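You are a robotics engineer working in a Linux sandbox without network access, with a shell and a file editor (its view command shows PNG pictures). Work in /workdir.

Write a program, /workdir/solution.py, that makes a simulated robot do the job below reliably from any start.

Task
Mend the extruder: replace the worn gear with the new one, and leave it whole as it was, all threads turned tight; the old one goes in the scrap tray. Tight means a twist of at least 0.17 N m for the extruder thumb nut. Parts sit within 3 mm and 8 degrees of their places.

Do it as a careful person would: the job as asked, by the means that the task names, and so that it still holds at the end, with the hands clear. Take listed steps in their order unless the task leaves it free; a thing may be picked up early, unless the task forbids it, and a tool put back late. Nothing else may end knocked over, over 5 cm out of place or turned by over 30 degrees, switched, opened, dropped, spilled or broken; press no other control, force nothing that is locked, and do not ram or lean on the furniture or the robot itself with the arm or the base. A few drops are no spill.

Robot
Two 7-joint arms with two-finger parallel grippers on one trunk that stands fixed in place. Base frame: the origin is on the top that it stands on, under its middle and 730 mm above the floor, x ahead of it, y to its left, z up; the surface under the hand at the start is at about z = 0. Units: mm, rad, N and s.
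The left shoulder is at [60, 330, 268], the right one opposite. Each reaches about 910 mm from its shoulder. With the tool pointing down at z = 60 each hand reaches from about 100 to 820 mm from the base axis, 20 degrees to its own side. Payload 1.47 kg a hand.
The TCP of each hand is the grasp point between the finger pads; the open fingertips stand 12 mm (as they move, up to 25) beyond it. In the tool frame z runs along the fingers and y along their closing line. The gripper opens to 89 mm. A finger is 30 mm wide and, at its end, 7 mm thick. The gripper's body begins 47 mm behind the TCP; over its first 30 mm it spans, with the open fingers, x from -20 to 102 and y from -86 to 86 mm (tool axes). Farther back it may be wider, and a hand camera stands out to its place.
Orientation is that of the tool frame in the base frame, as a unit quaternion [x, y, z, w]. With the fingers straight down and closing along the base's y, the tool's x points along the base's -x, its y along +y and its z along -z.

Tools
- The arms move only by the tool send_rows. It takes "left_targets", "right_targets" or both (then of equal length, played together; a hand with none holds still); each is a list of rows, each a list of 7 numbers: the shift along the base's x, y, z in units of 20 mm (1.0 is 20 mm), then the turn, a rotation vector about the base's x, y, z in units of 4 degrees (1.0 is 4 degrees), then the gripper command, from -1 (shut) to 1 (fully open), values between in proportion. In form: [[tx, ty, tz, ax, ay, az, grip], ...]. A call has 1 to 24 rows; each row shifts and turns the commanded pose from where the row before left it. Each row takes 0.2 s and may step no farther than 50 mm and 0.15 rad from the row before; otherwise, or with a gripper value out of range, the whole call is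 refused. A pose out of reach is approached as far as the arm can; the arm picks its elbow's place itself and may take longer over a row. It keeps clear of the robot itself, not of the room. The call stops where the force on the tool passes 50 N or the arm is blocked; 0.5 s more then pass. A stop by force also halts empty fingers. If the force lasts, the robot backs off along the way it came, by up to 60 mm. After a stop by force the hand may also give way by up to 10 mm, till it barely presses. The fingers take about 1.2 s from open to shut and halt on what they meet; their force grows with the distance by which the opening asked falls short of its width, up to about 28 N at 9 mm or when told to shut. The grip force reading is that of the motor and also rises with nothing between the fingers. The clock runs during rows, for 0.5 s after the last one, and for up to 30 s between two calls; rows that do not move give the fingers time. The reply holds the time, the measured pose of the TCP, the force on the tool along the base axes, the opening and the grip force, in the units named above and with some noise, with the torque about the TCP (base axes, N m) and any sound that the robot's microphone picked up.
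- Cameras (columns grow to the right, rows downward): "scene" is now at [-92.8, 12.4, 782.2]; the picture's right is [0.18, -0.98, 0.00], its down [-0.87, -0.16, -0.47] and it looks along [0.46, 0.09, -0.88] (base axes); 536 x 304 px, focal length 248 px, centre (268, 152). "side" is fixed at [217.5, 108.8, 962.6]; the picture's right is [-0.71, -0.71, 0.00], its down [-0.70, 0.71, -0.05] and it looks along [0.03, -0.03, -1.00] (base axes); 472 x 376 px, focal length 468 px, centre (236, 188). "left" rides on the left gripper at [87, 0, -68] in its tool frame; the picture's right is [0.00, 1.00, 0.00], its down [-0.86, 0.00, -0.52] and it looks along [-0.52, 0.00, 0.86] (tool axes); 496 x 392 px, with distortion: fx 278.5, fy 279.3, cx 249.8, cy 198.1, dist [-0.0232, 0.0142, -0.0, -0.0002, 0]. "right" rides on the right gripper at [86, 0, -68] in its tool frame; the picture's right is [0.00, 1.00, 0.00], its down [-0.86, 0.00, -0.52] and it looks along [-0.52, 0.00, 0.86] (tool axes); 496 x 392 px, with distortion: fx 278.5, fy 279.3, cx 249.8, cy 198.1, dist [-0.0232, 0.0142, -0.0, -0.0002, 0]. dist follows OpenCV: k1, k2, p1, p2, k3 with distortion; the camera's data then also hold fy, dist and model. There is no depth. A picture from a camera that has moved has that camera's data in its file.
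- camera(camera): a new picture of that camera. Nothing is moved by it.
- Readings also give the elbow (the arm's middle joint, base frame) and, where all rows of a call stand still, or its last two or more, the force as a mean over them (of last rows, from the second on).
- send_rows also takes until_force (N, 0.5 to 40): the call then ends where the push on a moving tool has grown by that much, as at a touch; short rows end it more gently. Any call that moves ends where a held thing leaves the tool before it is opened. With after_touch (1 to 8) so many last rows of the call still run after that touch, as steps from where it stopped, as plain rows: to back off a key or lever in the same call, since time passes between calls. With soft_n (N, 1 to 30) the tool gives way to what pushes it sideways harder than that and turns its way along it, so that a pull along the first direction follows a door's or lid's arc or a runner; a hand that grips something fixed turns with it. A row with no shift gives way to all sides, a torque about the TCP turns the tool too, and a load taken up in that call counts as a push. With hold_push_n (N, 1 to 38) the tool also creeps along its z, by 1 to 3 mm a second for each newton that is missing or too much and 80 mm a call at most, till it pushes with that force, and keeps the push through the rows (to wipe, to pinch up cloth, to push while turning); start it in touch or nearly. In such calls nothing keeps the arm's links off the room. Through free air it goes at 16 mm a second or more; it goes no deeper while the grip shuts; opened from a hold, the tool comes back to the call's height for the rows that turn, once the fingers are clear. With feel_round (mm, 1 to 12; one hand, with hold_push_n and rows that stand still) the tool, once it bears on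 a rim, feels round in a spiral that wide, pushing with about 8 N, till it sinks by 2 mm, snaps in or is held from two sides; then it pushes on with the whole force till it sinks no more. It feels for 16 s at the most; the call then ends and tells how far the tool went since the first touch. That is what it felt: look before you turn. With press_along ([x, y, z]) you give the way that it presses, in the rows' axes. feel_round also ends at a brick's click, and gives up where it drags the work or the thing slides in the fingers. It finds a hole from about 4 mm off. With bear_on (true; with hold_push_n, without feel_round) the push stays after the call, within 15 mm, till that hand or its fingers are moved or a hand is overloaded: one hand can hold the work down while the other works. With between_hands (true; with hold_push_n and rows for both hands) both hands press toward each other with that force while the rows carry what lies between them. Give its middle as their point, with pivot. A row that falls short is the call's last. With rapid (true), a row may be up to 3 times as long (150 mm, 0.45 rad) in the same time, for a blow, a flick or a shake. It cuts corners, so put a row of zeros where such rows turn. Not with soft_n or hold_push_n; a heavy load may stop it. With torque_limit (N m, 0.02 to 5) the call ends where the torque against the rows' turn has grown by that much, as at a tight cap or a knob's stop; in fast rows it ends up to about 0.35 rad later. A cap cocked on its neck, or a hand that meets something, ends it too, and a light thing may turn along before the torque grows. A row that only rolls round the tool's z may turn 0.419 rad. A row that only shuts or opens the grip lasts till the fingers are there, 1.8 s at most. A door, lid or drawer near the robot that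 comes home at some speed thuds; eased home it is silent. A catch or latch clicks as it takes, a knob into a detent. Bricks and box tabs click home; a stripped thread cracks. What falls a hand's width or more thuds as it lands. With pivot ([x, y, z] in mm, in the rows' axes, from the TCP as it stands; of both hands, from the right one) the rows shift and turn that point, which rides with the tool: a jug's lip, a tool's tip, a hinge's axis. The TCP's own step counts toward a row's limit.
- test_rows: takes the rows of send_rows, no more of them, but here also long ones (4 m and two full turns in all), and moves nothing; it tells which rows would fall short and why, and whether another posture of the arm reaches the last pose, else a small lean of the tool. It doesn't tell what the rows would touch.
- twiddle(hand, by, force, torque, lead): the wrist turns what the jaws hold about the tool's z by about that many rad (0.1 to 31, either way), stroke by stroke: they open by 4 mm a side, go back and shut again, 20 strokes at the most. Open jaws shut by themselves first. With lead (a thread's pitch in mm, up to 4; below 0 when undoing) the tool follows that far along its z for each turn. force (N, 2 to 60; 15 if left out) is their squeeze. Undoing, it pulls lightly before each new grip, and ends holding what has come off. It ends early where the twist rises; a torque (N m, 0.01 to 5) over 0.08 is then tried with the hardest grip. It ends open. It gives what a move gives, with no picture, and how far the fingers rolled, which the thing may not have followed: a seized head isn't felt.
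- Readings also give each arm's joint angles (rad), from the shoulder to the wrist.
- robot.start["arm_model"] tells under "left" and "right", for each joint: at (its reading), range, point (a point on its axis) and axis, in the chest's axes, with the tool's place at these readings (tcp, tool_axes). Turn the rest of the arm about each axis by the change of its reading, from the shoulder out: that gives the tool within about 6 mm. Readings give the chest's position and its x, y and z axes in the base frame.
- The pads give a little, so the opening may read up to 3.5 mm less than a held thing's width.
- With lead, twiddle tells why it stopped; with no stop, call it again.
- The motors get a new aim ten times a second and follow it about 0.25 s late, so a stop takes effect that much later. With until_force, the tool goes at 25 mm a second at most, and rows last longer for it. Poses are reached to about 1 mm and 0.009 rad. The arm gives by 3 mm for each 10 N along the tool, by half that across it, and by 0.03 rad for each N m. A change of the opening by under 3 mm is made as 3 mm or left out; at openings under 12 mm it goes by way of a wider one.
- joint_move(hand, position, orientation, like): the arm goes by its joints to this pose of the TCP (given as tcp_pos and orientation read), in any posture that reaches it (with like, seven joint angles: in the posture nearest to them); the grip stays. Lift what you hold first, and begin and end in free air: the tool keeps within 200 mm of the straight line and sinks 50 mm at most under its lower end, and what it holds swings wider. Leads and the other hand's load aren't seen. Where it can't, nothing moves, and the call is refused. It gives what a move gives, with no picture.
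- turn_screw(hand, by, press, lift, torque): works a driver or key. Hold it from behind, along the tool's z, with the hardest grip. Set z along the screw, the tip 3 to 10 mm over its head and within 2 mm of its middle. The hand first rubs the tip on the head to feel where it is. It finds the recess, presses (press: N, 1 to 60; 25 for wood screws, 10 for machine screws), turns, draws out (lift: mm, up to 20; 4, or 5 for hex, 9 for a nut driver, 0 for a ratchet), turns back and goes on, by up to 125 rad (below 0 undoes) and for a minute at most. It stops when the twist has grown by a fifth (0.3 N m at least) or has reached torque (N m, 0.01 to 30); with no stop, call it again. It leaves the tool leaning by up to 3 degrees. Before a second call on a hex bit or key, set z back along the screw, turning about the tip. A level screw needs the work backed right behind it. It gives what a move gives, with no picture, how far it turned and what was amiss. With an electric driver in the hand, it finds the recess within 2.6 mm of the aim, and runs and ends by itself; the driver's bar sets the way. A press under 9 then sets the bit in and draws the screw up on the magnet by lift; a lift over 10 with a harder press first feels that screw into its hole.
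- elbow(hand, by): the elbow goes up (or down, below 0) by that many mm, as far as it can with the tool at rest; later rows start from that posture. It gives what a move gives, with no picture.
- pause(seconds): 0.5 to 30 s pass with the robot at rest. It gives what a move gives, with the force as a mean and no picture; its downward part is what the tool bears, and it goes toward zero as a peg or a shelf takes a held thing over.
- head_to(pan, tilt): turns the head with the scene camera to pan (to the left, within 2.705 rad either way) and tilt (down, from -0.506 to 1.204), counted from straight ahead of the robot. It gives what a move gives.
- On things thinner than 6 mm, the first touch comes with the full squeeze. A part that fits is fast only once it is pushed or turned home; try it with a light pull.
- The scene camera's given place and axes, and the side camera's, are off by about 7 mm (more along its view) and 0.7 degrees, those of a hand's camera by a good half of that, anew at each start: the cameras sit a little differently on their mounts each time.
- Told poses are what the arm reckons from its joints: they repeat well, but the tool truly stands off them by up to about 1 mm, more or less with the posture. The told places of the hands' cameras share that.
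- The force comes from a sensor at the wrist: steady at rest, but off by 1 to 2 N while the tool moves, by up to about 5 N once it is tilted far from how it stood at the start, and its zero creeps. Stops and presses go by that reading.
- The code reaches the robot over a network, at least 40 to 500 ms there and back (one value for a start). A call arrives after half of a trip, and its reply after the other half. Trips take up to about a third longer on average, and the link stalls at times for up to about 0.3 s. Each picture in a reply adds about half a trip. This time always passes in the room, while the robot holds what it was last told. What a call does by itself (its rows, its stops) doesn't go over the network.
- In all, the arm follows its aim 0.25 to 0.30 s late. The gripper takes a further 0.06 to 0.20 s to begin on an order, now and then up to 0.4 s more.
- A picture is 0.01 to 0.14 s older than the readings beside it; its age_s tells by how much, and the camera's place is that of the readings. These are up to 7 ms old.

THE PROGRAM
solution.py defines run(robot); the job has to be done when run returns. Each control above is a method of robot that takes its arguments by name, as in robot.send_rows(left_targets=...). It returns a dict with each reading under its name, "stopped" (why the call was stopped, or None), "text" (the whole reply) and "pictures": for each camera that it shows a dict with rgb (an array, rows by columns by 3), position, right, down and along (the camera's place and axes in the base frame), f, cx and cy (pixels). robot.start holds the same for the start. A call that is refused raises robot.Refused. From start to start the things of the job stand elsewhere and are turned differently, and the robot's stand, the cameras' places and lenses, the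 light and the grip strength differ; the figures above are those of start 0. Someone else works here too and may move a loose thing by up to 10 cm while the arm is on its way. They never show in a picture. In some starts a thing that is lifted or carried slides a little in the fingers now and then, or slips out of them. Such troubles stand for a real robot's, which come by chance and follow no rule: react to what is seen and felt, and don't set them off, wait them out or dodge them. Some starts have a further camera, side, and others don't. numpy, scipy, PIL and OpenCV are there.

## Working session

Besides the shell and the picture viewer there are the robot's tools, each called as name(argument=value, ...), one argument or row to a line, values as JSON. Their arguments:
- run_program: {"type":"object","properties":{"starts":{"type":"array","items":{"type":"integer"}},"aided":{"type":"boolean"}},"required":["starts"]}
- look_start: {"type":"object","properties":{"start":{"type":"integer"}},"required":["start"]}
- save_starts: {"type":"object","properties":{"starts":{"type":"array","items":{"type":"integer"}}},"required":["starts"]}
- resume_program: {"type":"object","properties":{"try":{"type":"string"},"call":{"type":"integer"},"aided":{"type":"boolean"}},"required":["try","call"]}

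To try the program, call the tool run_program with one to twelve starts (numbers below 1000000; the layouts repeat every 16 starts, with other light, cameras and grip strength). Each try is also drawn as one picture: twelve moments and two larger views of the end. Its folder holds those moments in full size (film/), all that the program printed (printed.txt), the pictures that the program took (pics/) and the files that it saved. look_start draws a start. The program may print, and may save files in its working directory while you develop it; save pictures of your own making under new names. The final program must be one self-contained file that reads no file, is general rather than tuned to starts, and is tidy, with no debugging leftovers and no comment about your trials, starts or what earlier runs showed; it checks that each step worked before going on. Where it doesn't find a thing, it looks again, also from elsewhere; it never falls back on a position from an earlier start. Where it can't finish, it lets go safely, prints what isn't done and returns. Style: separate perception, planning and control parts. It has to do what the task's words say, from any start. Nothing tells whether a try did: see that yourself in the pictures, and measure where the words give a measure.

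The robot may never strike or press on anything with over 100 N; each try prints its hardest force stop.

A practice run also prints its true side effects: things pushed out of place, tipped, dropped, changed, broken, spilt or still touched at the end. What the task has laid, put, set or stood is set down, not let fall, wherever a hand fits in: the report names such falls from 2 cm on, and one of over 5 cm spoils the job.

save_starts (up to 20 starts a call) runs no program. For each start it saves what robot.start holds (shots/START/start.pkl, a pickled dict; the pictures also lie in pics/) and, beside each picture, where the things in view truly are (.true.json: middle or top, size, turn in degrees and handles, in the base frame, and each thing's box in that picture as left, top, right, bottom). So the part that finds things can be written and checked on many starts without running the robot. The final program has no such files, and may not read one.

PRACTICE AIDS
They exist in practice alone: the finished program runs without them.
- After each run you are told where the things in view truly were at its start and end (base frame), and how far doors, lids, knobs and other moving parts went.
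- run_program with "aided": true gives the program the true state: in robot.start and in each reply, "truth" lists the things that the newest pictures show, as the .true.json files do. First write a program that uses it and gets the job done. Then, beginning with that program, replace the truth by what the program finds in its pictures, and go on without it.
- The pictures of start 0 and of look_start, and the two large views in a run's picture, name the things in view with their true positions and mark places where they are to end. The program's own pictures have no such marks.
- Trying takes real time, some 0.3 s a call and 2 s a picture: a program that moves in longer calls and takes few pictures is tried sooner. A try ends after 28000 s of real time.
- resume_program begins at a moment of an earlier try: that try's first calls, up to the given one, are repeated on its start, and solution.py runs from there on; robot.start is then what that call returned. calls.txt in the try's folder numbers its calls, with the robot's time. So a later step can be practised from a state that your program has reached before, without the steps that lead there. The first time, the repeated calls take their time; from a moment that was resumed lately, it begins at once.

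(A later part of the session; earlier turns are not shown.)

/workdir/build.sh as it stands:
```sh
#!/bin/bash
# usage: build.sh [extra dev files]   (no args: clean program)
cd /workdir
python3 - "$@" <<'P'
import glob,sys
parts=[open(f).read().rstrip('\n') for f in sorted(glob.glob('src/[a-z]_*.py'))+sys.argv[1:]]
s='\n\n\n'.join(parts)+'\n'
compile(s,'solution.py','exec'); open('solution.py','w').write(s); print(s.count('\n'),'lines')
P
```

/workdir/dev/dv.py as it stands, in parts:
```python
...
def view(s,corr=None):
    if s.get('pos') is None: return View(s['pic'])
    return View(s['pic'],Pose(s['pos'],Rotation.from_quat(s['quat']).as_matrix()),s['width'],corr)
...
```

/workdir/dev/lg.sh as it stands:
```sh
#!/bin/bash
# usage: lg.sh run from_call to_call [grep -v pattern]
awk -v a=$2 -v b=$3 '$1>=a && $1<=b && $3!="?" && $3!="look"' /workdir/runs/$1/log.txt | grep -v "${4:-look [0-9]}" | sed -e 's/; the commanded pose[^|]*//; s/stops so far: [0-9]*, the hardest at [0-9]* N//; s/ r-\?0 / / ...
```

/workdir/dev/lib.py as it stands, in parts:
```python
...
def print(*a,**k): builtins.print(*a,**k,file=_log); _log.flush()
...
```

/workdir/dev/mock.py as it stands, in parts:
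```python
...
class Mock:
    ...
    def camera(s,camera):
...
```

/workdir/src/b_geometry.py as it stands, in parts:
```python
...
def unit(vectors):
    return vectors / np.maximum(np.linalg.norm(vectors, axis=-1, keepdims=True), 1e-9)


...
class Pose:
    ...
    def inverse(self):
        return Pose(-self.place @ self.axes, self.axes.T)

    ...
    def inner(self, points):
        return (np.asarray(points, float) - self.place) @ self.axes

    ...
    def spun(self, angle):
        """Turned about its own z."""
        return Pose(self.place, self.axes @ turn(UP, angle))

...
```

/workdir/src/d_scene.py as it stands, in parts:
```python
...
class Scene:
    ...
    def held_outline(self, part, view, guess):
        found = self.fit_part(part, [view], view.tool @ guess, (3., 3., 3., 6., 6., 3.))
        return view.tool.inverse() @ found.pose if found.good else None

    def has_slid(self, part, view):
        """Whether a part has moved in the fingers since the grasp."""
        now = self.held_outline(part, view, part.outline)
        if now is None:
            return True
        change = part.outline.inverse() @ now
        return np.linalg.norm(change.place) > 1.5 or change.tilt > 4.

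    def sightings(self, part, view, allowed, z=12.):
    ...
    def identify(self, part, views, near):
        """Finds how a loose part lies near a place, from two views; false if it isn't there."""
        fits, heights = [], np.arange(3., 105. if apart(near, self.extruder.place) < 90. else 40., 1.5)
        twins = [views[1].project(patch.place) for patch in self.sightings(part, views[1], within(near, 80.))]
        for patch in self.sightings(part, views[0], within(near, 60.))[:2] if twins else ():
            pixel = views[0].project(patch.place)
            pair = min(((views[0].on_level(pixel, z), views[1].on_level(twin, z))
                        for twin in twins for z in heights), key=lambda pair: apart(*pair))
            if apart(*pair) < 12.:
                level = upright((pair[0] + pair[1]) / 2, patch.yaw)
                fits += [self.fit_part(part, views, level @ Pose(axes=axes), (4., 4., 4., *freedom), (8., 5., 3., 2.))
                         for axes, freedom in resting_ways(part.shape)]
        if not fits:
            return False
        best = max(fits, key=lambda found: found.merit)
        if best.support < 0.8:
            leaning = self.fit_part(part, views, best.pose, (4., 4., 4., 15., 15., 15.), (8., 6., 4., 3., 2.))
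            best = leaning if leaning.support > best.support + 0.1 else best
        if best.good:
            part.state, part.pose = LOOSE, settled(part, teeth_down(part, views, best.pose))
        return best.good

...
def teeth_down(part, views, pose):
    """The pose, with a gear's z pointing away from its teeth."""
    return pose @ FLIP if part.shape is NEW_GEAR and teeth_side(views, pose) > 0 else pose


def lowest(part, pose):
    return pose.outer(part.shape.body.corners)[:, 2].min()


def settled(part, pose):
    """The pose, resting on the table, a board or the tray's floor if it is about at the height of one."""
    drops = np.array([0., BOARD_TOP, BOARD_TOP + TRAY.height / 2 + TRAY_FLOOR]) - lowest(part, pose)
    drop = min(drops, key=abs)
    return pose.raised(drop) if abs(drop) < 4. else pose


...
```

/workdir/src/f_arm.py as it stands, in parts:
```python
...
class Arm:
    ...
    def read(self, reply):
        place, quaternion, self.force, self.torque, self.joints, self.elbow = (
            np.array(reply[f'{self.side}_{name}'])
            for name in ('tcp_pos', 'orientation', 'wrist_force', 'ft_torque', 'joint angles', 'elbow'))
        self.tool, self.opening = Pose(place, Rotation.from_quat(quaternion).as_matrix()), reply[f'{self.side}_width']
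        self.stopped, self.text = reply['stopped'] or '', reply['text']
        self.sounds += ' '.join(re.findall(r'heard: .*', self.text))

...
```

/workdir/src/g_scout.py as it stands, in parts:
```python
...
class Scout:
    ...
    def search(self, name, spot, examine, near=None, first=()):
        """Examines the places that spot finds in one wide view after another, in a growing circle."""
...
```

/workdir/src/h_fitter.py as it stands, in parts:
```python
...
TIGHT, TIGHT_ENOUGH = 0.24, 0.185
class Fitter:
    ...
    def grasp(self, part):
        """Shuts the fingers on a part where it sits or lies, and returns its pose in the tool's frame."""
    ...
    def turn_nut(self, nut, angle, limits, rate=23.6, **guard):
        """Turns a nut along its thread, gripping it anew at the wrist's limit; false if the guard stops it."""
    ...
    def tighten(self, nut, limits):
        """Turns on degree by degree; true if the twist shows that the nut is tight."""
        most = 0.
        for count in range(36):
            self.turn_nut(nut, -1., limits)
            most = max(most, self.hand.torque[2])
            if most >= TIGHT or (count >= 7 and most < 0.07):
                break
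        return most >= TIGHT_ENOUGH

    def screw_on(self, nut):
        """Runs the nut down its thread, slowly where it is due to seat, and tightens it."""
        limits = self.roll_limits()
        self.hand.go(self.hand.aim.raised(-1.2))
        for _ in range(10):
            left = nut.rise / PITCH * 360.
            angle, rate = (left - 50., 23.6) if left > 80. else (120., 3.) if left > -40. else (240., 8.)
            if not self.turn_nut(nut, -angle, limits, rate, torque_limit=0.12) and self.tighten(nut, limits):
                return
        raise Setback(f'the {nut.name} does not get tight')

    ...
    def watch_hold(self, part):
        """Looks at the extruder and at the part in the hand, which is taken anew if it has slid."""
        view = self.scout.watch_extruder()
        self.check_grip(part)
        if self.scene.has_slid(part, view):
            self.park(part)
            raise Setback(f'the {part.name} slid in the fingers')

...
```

```bash
cd /workdir; grep -E "cover|## S" runs/017_start46/log.txt | sed 's/  */ /g' | cut -c1-150 | tail -26; echo; grep -E "spinner|## S" runs/017_start39/log.txt | sed 's/  */ /g' | cut -c1-150; grep -h "rise spinner" runs/01[267]*/log.txt | awk '{print $(NF-1)}' | tr '\n' ' '
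```

```text
 302 347.1 outline cover 1.00/75 [ -0.5 0.1 -23.3] y180.0 t0.6 change [ 0.3 -0.1 -0.6] y-0.1 t0.4 TRUE [188. 143. 87.] y-139 t0
 306 352.4 * set_down cover held rise 0.00 TRUE [398. 110. 26.] y-150 t0
 310 358.0 loose cover True 1.00/184 [400.9 110.3 4. ] y-150.1 t0.0 TRUE [400. 111. 4.] y-150 t0
 310 358.0 ## Done: take off the cover.
 364 416.0 * grasp cover loose rise 0.00 TRUE [400. 111. 4.] y-150 t0
 368 419.6 loose cover True 1.00/184 [400.3 110.5 4. ] y-150.1 t0.0 TRUE [400. 111. 4.] y-150 t0
 370 421.4 loose cover True 0.99/184 [400.8 110.5 4. ] y-150.1 t0.0 TRUE [400. 111. 4.] y-150 t0
 375 427.4 level cover 1.00/151 [ -0.9 -0. -23.2] y-179.8 t0.2
 375 427.4 outline cover 1.00/151 [ -1.3 0. -24. ] y-179.8 t0.2 change [ 0.5 -0. -0.8] y0.0 t0.2 TRUE [400. 111. 4.] y-150 t0
 376 429.5 ## Setback: the right hand was stopped on its way (stopped in row 7 (right hand): the held thing left the tool; the commanded pose is now t
 382 436.6 sightings cover [[400, 108], [102, 354], [492, 186], [78, 374]]
 385 438.6 sightings cover [[400, 108], [372, 92], [428, 124]]
 388 441.5 sightings cover [[400, 112], [372, 96], [428, 128], [392, 72]]
 388 441.5 sightings cover [[400, 112], [372, 96], [428, 128], [392, 72]]
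 388 441.5 sightings cover [[400, 108], [372, 92], [428, 124]]
 388 441.5 identify cover [400. 108. 12.] True [400. 110. 4.] y31.3 t0.0 TRUE [399. 111. 4.] y-148 t0
 388 441.5 * grasp cover loose rise 0.00 TRUE [399. 111. 4.] y-148 t0
 394 447.9 loose cover True 1.00/184 [400. 110. 4.] y31.3 t0.0 TRUE [399. 111. 4.] y-148 t0
 396 449.8 loose cover True 0.99/184 [400.1 109.7 4. ] y31.4 t0.0 TRUE [399. 111. 4.] y-148 t0
 401 455.5 level cover 0.99/150 [ 0.4 0. -22. ] y179.7 t0.3
 401 455.5 outline cover 1.00/151 [ -0.6 0. -23.3] y179.7 t0.0 change [ 0.9 0. -1.3] y0.0 t0.3 TRUE [400. 110. 4.] y-148 t0
 402 458.6 * offer cover held rise 0.00 TRUE [400. 111. 127.] y-148 t0
 406 463.1 outline cover 0.99/151 [ -0.4 0.1 -22.9] y179.7 t0.3 change [-0.2 -0. 0.4] y-0.1 t0.3 TRUE [188. 143. 127.] y42 t0
 408 464.1 outline cover 0.98/151 [ -0.3 0.1 -22.9] y179.8 t0.4 change [-0.2 -0.1 0.4] y0.1 t0.5 TRUE [187. 142. 111.] y42 t0
 414 472.6 rise cover -0.2 1.00/108 TRUE [187. 143. 84.] y42 t0
 414 472.6 ## Done: fit the cover.

 79 83.3 * grasp spinner seated rise 0.00 TRUE [279. 127. 98.] y-90 t0
 89 94.1 * draw_off spinner seated rise 0.00 TRUE [279. 127. 98.] y-90 t0
 113 131.6 level spinner 1.00/32 [ 0.4 -0.1 -20.5] y179.6 t0.2
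 113 131.6 outline spinner 1.00/32 [ -0.4 -0. -21.2] y179.5 t1.1 change [ 0.8 -0.1 -0.7] y-0.1 t1.1 TRUE [279. 127. 105.] y-90 t0
 117 136.3 * set_down spinner held rise 0.00 TRUE [410. 49. 30.] y-120 t0
 121 141.8 loose spinner True 1.00/66 [409.9 50.3 7.5] y-120.3 t0.0 TRUE [410. 50. 8.] y-120 t0
 121 141.8 ## Done: take off the spinner.
 310 413.3 ## Setback: the new gear was not where it had been.
 368 476.8 ## Setback: the cover slid in the fingers.
 542 748.0 * grasp spinner loose rise 0.00 TRUE [410. 50. 8.] y-120 t0
 546 751.0 loose spinner True 1.00/66 [410.1 50.4 7.5] y-121.4 t0.0 TRUE [410. 50. 8.] y-120 t0
 548 753.0 loose spinner True 1.00/66 [409.9 50.4 7.5] y-120.2 t0.0 TRUE [410. 50. 8.] y-120 t0
 553 759.2 level spinner 1.00/32 [ 0.1 0.1 -20.7] y179.7 t0.1
 553 759.2 outline spinner 1.00/32 [ -0.3 0.1 -21. ] y179.7 t0.3 change [ 0.3 -0. -0.3] y0.0 t0.2 TRUE [410. 50. 8.] y-120 t0
 554 762.2 * offer spinner held rise 0.00 TRUE [410. 50. 130.] y-120 t0
 557 763.9 outline spinner 1.00/39 [ -1.1 0.1 -21.3] y171.3 t2.6 change [ 0.8 -0. -0.3] y-8.4 t2.4 TRUE [277. 127. 130.] y-103 t0
 559 764.9 outline spinner 1.00/39 [ -1.2 0.1 -21.5] y171.8 t2.9 change [ 0.9 -0. -0.4] y-7.9 t2.6 TRUE [279. 127. 116.] y-103 t0
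 561 768.5 * snap_on spinner seated rise 1.50 TRUE [278. 127. 99.] y-103 t0
 566 775.9 rise spinner -0.0 1.00/66 TRUE [278. 127. 98.] y-107 t0
 566 775.9 ## Done: fit the spinner.
y-89 y-84 y-92 y-88 y-96 y-91 y-39 y-89 y-141 y-90 y-91 y-82 y-90 y-75 y-89 y-51 y-88 y-90 y-47 y-86 y-91 y-145 y-90 y-107 y-91 y-96 y-137 
```

```bash
cd /workdir; python3 - <<'E'
import re,glob
for f in sorted(glob.glob('runs/01[267]*/log.txt')):
    L=[' '.join(l.split()) for l in open(f)]; e=None; out=''
    for l in L:
        m=re.search(r' ext .*TRUE .* y(-?\d+) t',l)
        if m: e=int(m.group(1))
        m=re.search(r'(outline spinner|snap_on spinner|rise spinner).*TRUE .* y(-?\d+) t',l)
        if m:
            d=(int(m.group(2))-e+180)%360-180
            if m.group(1)[0]=='o': o=d; c=re.search(r'change \[.*\] y(\S+)',l); c=c and c.group(1)
            elif m.group(1)[0]=='s': out='offer %d (seen %s) snap %d'%(o,c,d)
            else: out+=' end %d'%d
    print(f[5:16],out,end=' | ')
E
```

```text
012_start17 offer 0 (seen -89) snap 0 end 0 | 012_start19 offer 0 (seen -85) snap 0 end 1 | 012_start20 offer 1 (seen -90) snap 1 end -1 | 012_start21  | 012_start23  | 012_start24 offer 2 (seen -85) snap 1 end -1 | 012_start25 offer 0 (seen -92) snap 0 end -4 | 012_start26 offer 0 (seen -91) snap 0 end 0 | 012_start27 offer 0 (seen -38) snap -1 end -1 | 012_start29 offer 0 (seen -89) snap 0 end 0 | 012_start30 offer 0 (seen -140) snap 0 end -1 | 012_start31  | 016_start32 offer 0 (seen -90) snap 0 end 0 | 016_start34 offer 0 (seen -91) snap 0 end 0 | 016_start35 offer 0 (seen -84) snap 0 end 2 | 016_start37 offer 0 (seen -90) snap 0 end 0 | 016_start38 offer 0 (seen -73) snap 0 end -2 | 016_start39  | 016_start41 offer 1 (seen -89) snap 1 end 1 | 016_start43 offer -7 (seen -46) snap -7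 end -12 | 016_start44 offer 0 (seen -89) snap 0 end 1 | 016_start45 offer 0 (seen -90) snap 0 end 0 | 016_start46  | 016_start47 offer 0 (seen -47) snap 0 end 0 | 017_start33 offer 0 (seen -90) snap 0 end 4 | 017_start34 offer 0 (seen -90) snap 0 end -1 | 017_start36 offer -60 (seen -149) snap -60 end -56 | 017_start37 offer 0 (seen -90) snap 0 end 0 | 017_start39 offer -12 (seen -103) snap -12 end -16 | 017_start40 offer 1 (seen -89) snap 1 end -1 | 017_start42 offer 0 (seen -90) snap 0 end -6 | 017_start46 offer 0 (seen -139) snap 0 end 2 | 
```

```bash
cd /workdir; python3 - <<'E'
def edit(p,*pairs):
    s=open(p).read()
    for a,b in pairs:
        assert s.count(a)==1,(p,a)
        s=s.replace(a,b)
    open(p,'w').write(s)
edit('src/d_scene.py',
('''    def has_slid(self, part, view):
        """Whether a part has moved in the fingers since the grasp."""
        now = self.held_outline(part, view, part.outline)
        if now is None:
            return True
        change = part.outline.inverse() @ now
        return np.linalg.norm(change.place) > 1.5 or change.tilt > 4.
''','''    def track_held(self, part, view):
        """Follows a held part's turns about its own axis; false if it has slid in the fingers since the grasp.

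        The camera tells distance worst, so a change along its line of sight counts half.
        """
        now = self.held_outline(part, view, part.outline)
        if now is None:
            return False
        change = part.outline.inverse() @ now
        sight = unit((view.tool @ part.outline).inner(view.camera.place))
        part.pose, part.outline = part.pose.spun(change.yaw), part.outline.spun(change.yaw)
        return np.linalg.norm(change.place - 0.5 * (change.place @ sight) * sight) < 1.4 and change.tilt < 4.
'''),
('''settled(part, teeth_down(part, views, best.pose))
''','''settled(part, as_before(part, teeth_down(part, views, best.pose)))
'''),
('''def lowest(part, pose):
''','''def as_before(part, pose):
    """Of the poses that look like this one, that which is turned most as the part was last."""
    if part.pose is None or not part.shape.period:
        return pose
    return min((pose.spun(spin) for spin in np.arange(0., 360., part.shape.period)), key=part.pose.differs)


def lowest(part, pose):
'''))
edit('src/h_fitter.py',
('''        if self.scene.has_slid(part, view):''','''        if not self.scene.track_held(part, view):'''),
('''        """Turns on degree by degree; true if the twist shows that the nut is tight."""''','''        """Turns on degree by degree while the twist grows, and returns the greatest twist."""'''),
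('''        return most >= TIGHT_ENOUGH
''','''        return most
'''),
('''            if not self.turn_nut(nut, -angle, limits, rate, torque_limit=0.12) and self.tighten(nut, limits):
                return
''','''            runs_freely = self.turn_nut(nut, -angle, limits, rate, torque_limit=0.12)
            twist = 0. if runs_freely else self.tighten(nut, limits)
            if twist >= TIGHT_ENOUGH:
                print(f'The {nut.name} is tight at {twist:.2f} N m.')
                return
'''))
E
for s in 34 37 39; do echo == $s; grep -E '  ! |travel r .* l68|set_down new' runs/017_start$s/log.txt | sed 's/  */ /g; s/right hand out of reach, approached as far as the arm can: row 1//' | cut -c1-150; done; n=$(awk '$4=="joint_move"{print $1}' runs/017_start37/log.txt); W=150 dev/lg.sh 017_start37 $((n-16)) $((n+2))
```

```text
== 34
 57 63.7 travel r [399.8 94.7 30.6] y-90 l68 cost 10 +0 of 128 q [-5. 17. 43.] sw -82
 58 65.2 * set_down new gear held rise 0.00 TRUE [400. 110. 33.] y-21 t22
== 37
 73 69.9 travel r [399.8 94.7 29.5] y-90 l68 cost 10 +2 of 132 q [-2. 16. 40.] sw -77
 74 71.4 * set_down new gear held rise 0.00 TRUE [400. 111. 34.] y-159 t22
== 39
 58 58.8 travel r [399.9 94.7 28.3] y-90 l68 cost 95 +5 of 133 q [-12. 20. 51.] sw -97
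 59 60.3 * set_down new gear held rise 0.00 TRUE [401. 109. 34.] y-159 t22
 337 430.3 > r 5 [-129.1 -77.1 0 ] r-1 = [149.3 49.9 150.2] y-91 l0.3 q-32 F [0.6 1.1 0 ] T-0.01 w46.1 
 337 430.3 travel r [149.5 50 26.5] y-91 l0 cost 0 +0 of 10 q [8 -23 66] sw 104
 338 430.3 loose cover True 1.00/184 [150.3 49.6 4 ] y-91.0 t0.0 TRUE [150 51 4] y-91 t0
 339 432.1 > r 5 [1 -0.3 -98.3] = [149.7 50 52.1] y-91 l0.3 q-30 F [0 1 -0.1] T-0.01 w45.4 
 340 432.1 loose cover True 1.00/184 [149.9 50 4 ] y-91.0 t0.0 TRUE [150 51 4] y-91 t0
 341 433.2 > r 2 [0.2 0 -5 ] = [149.7 49.7 46.8] y-91 l0.3 q-32 F [0.3 0.7 -0.4] T-0.01 w45.4 
 342 435.2 > r 7 [0.2 0.3 -16.2] {'until': 4.0} = [150.7 50.2 30.9] y-91 l0.3 q-36 F [0.4 0.8 -0.2] T0.00 w45.4 
 342 435.2 height 0.4 off [0.8 0.2]
 343 436.2 > r 2 [-0.8 -0.2 -4 ] {'until': 4.0} = [149.6 49.8 26.4] y-91 l0.3 q-37 F [0.3 0.8 -0.4] T0.00 w45.4 
 343 436.2 height -0.1 off [-0.3 -0.2]
 344 437.7 > r 1 [0 0 0] = [149.5 49.9 26.5] y-91 l0.3 q-37 F [0.4 0.9 -0.4] T0.01 w33.9 
 345 437.7 level cover 1.00/151 [-0.2 -0.1 -22.4] y180.0 t0.3
 345 437.7 outline cover 1.00/151 [-0.7 -0.1 -23.1] y180.0 t0.6 change [0.5 0 -0.7] y0.0 t0.3 TRUE [150 51 4] y-91 t0
 346 440.6 > r 11 [0 0 123.5] = [149.5 50.1 150.6] y-91 l0.3 q-30 F [0.2 1.1 -0.1] T-0.01 w33.9 
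 346 440.6 * offer cover held rise 0.00 TRUE [150 50 128] y-91 t0
 348 442.5 > r 5 [128.4 77.5 0 ] r1 = [278.5 127.5 149.9] y-91 l0.6 q-6 F [0.1 0.8 -0.4] T0.00 w33.9 
 348 442.5 travel r [278.5 127.3 106.4] y-90 l0 cost 0 +0 of 2 q [6 24 64] sw -94
 349 442.5 ext True 0.99/166 [278.4 126.9 -0 ] y-90.2 t0.1 TRUE [279 127 50] y-90 t0
 349 442.5 outline cover 0.94/151 [-0.3 0 -25.2] y179.7 t0.8 change [-0.4 -0.1 -2.1] y-0.3 t0.5 TRUE [279 128 125] y-91 t0
 351 444.5 > r 5 [-128.5 -77.1 0 ] = [149.4 50.3 149.7] y-90 l0.3 q5 F [0.3 0.7 -0.5] T0.00 w33.9 
 352 447.3 > r 11 [0 0 200] = [149.6 50.4 350.2] y-90 l0.4 q6 F [0.4 1.2 -0.6] T-0.01 w33.9 
 353 450.8 ! joint_move right [74 -17 2 115 1 82 -13] 
 354 453.4 > r 10 [0.4 -0.2 -199.7] r1 = [150 50.5 150.1] y-90 l0.3 q-14 F [0.6 1 -0.4] T0.00 w33.9 
 354 453.4 travel r [149.9 50.2 26.7] y-90 l0 cost 74 +0 of 71 q [72 -9 5] sw 4
 355 454.8 > r 4 [-0.1 0 -101.3] = [149.6 50.3 48.8] y-90 l0.3 q-12 F [0.4 0.6 -0.7] T-0.01 w33.9 
 355 454.8 * set_down cover held rise 0.00 TRUE [150 51 24] y-90 t1
```

```bash
cd /workdir; ./build.sh dev/wrap.py; python3 dev/mock.py lying=1 pull=20 drop=3 fall=90 2>&1 | tail -6 | cut -c1-200; ./build.sh; python3 -m pyflakes solution.py 2>&1 | head; awk 'length>120' solution.py | wc -l
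cp -r src /workdir/dev/src_018
```

```text
1938 lines
213 Setback: the fingers met something wider than the thumb nut 1.
550 The thumb nut 1 is tight at 0.24 N m.
640 The thumb nut 2 is tight at 0.24 N m.
668 The extruder is mended.
cpu 28 calls 532 pics 89
[('spinner', 'seated', 0), ('thumb nut 1', 'seated', np.float64(-0.01)), ('thumb nut 2', 'seated', np.float64(-0.01)), ('cover', 'seated', 0.0), ('worn gear', 'loose', 0.0), ('new gear', 'seated', 0.0
1850 lines
python3.13: No module named pyflakes
0
```

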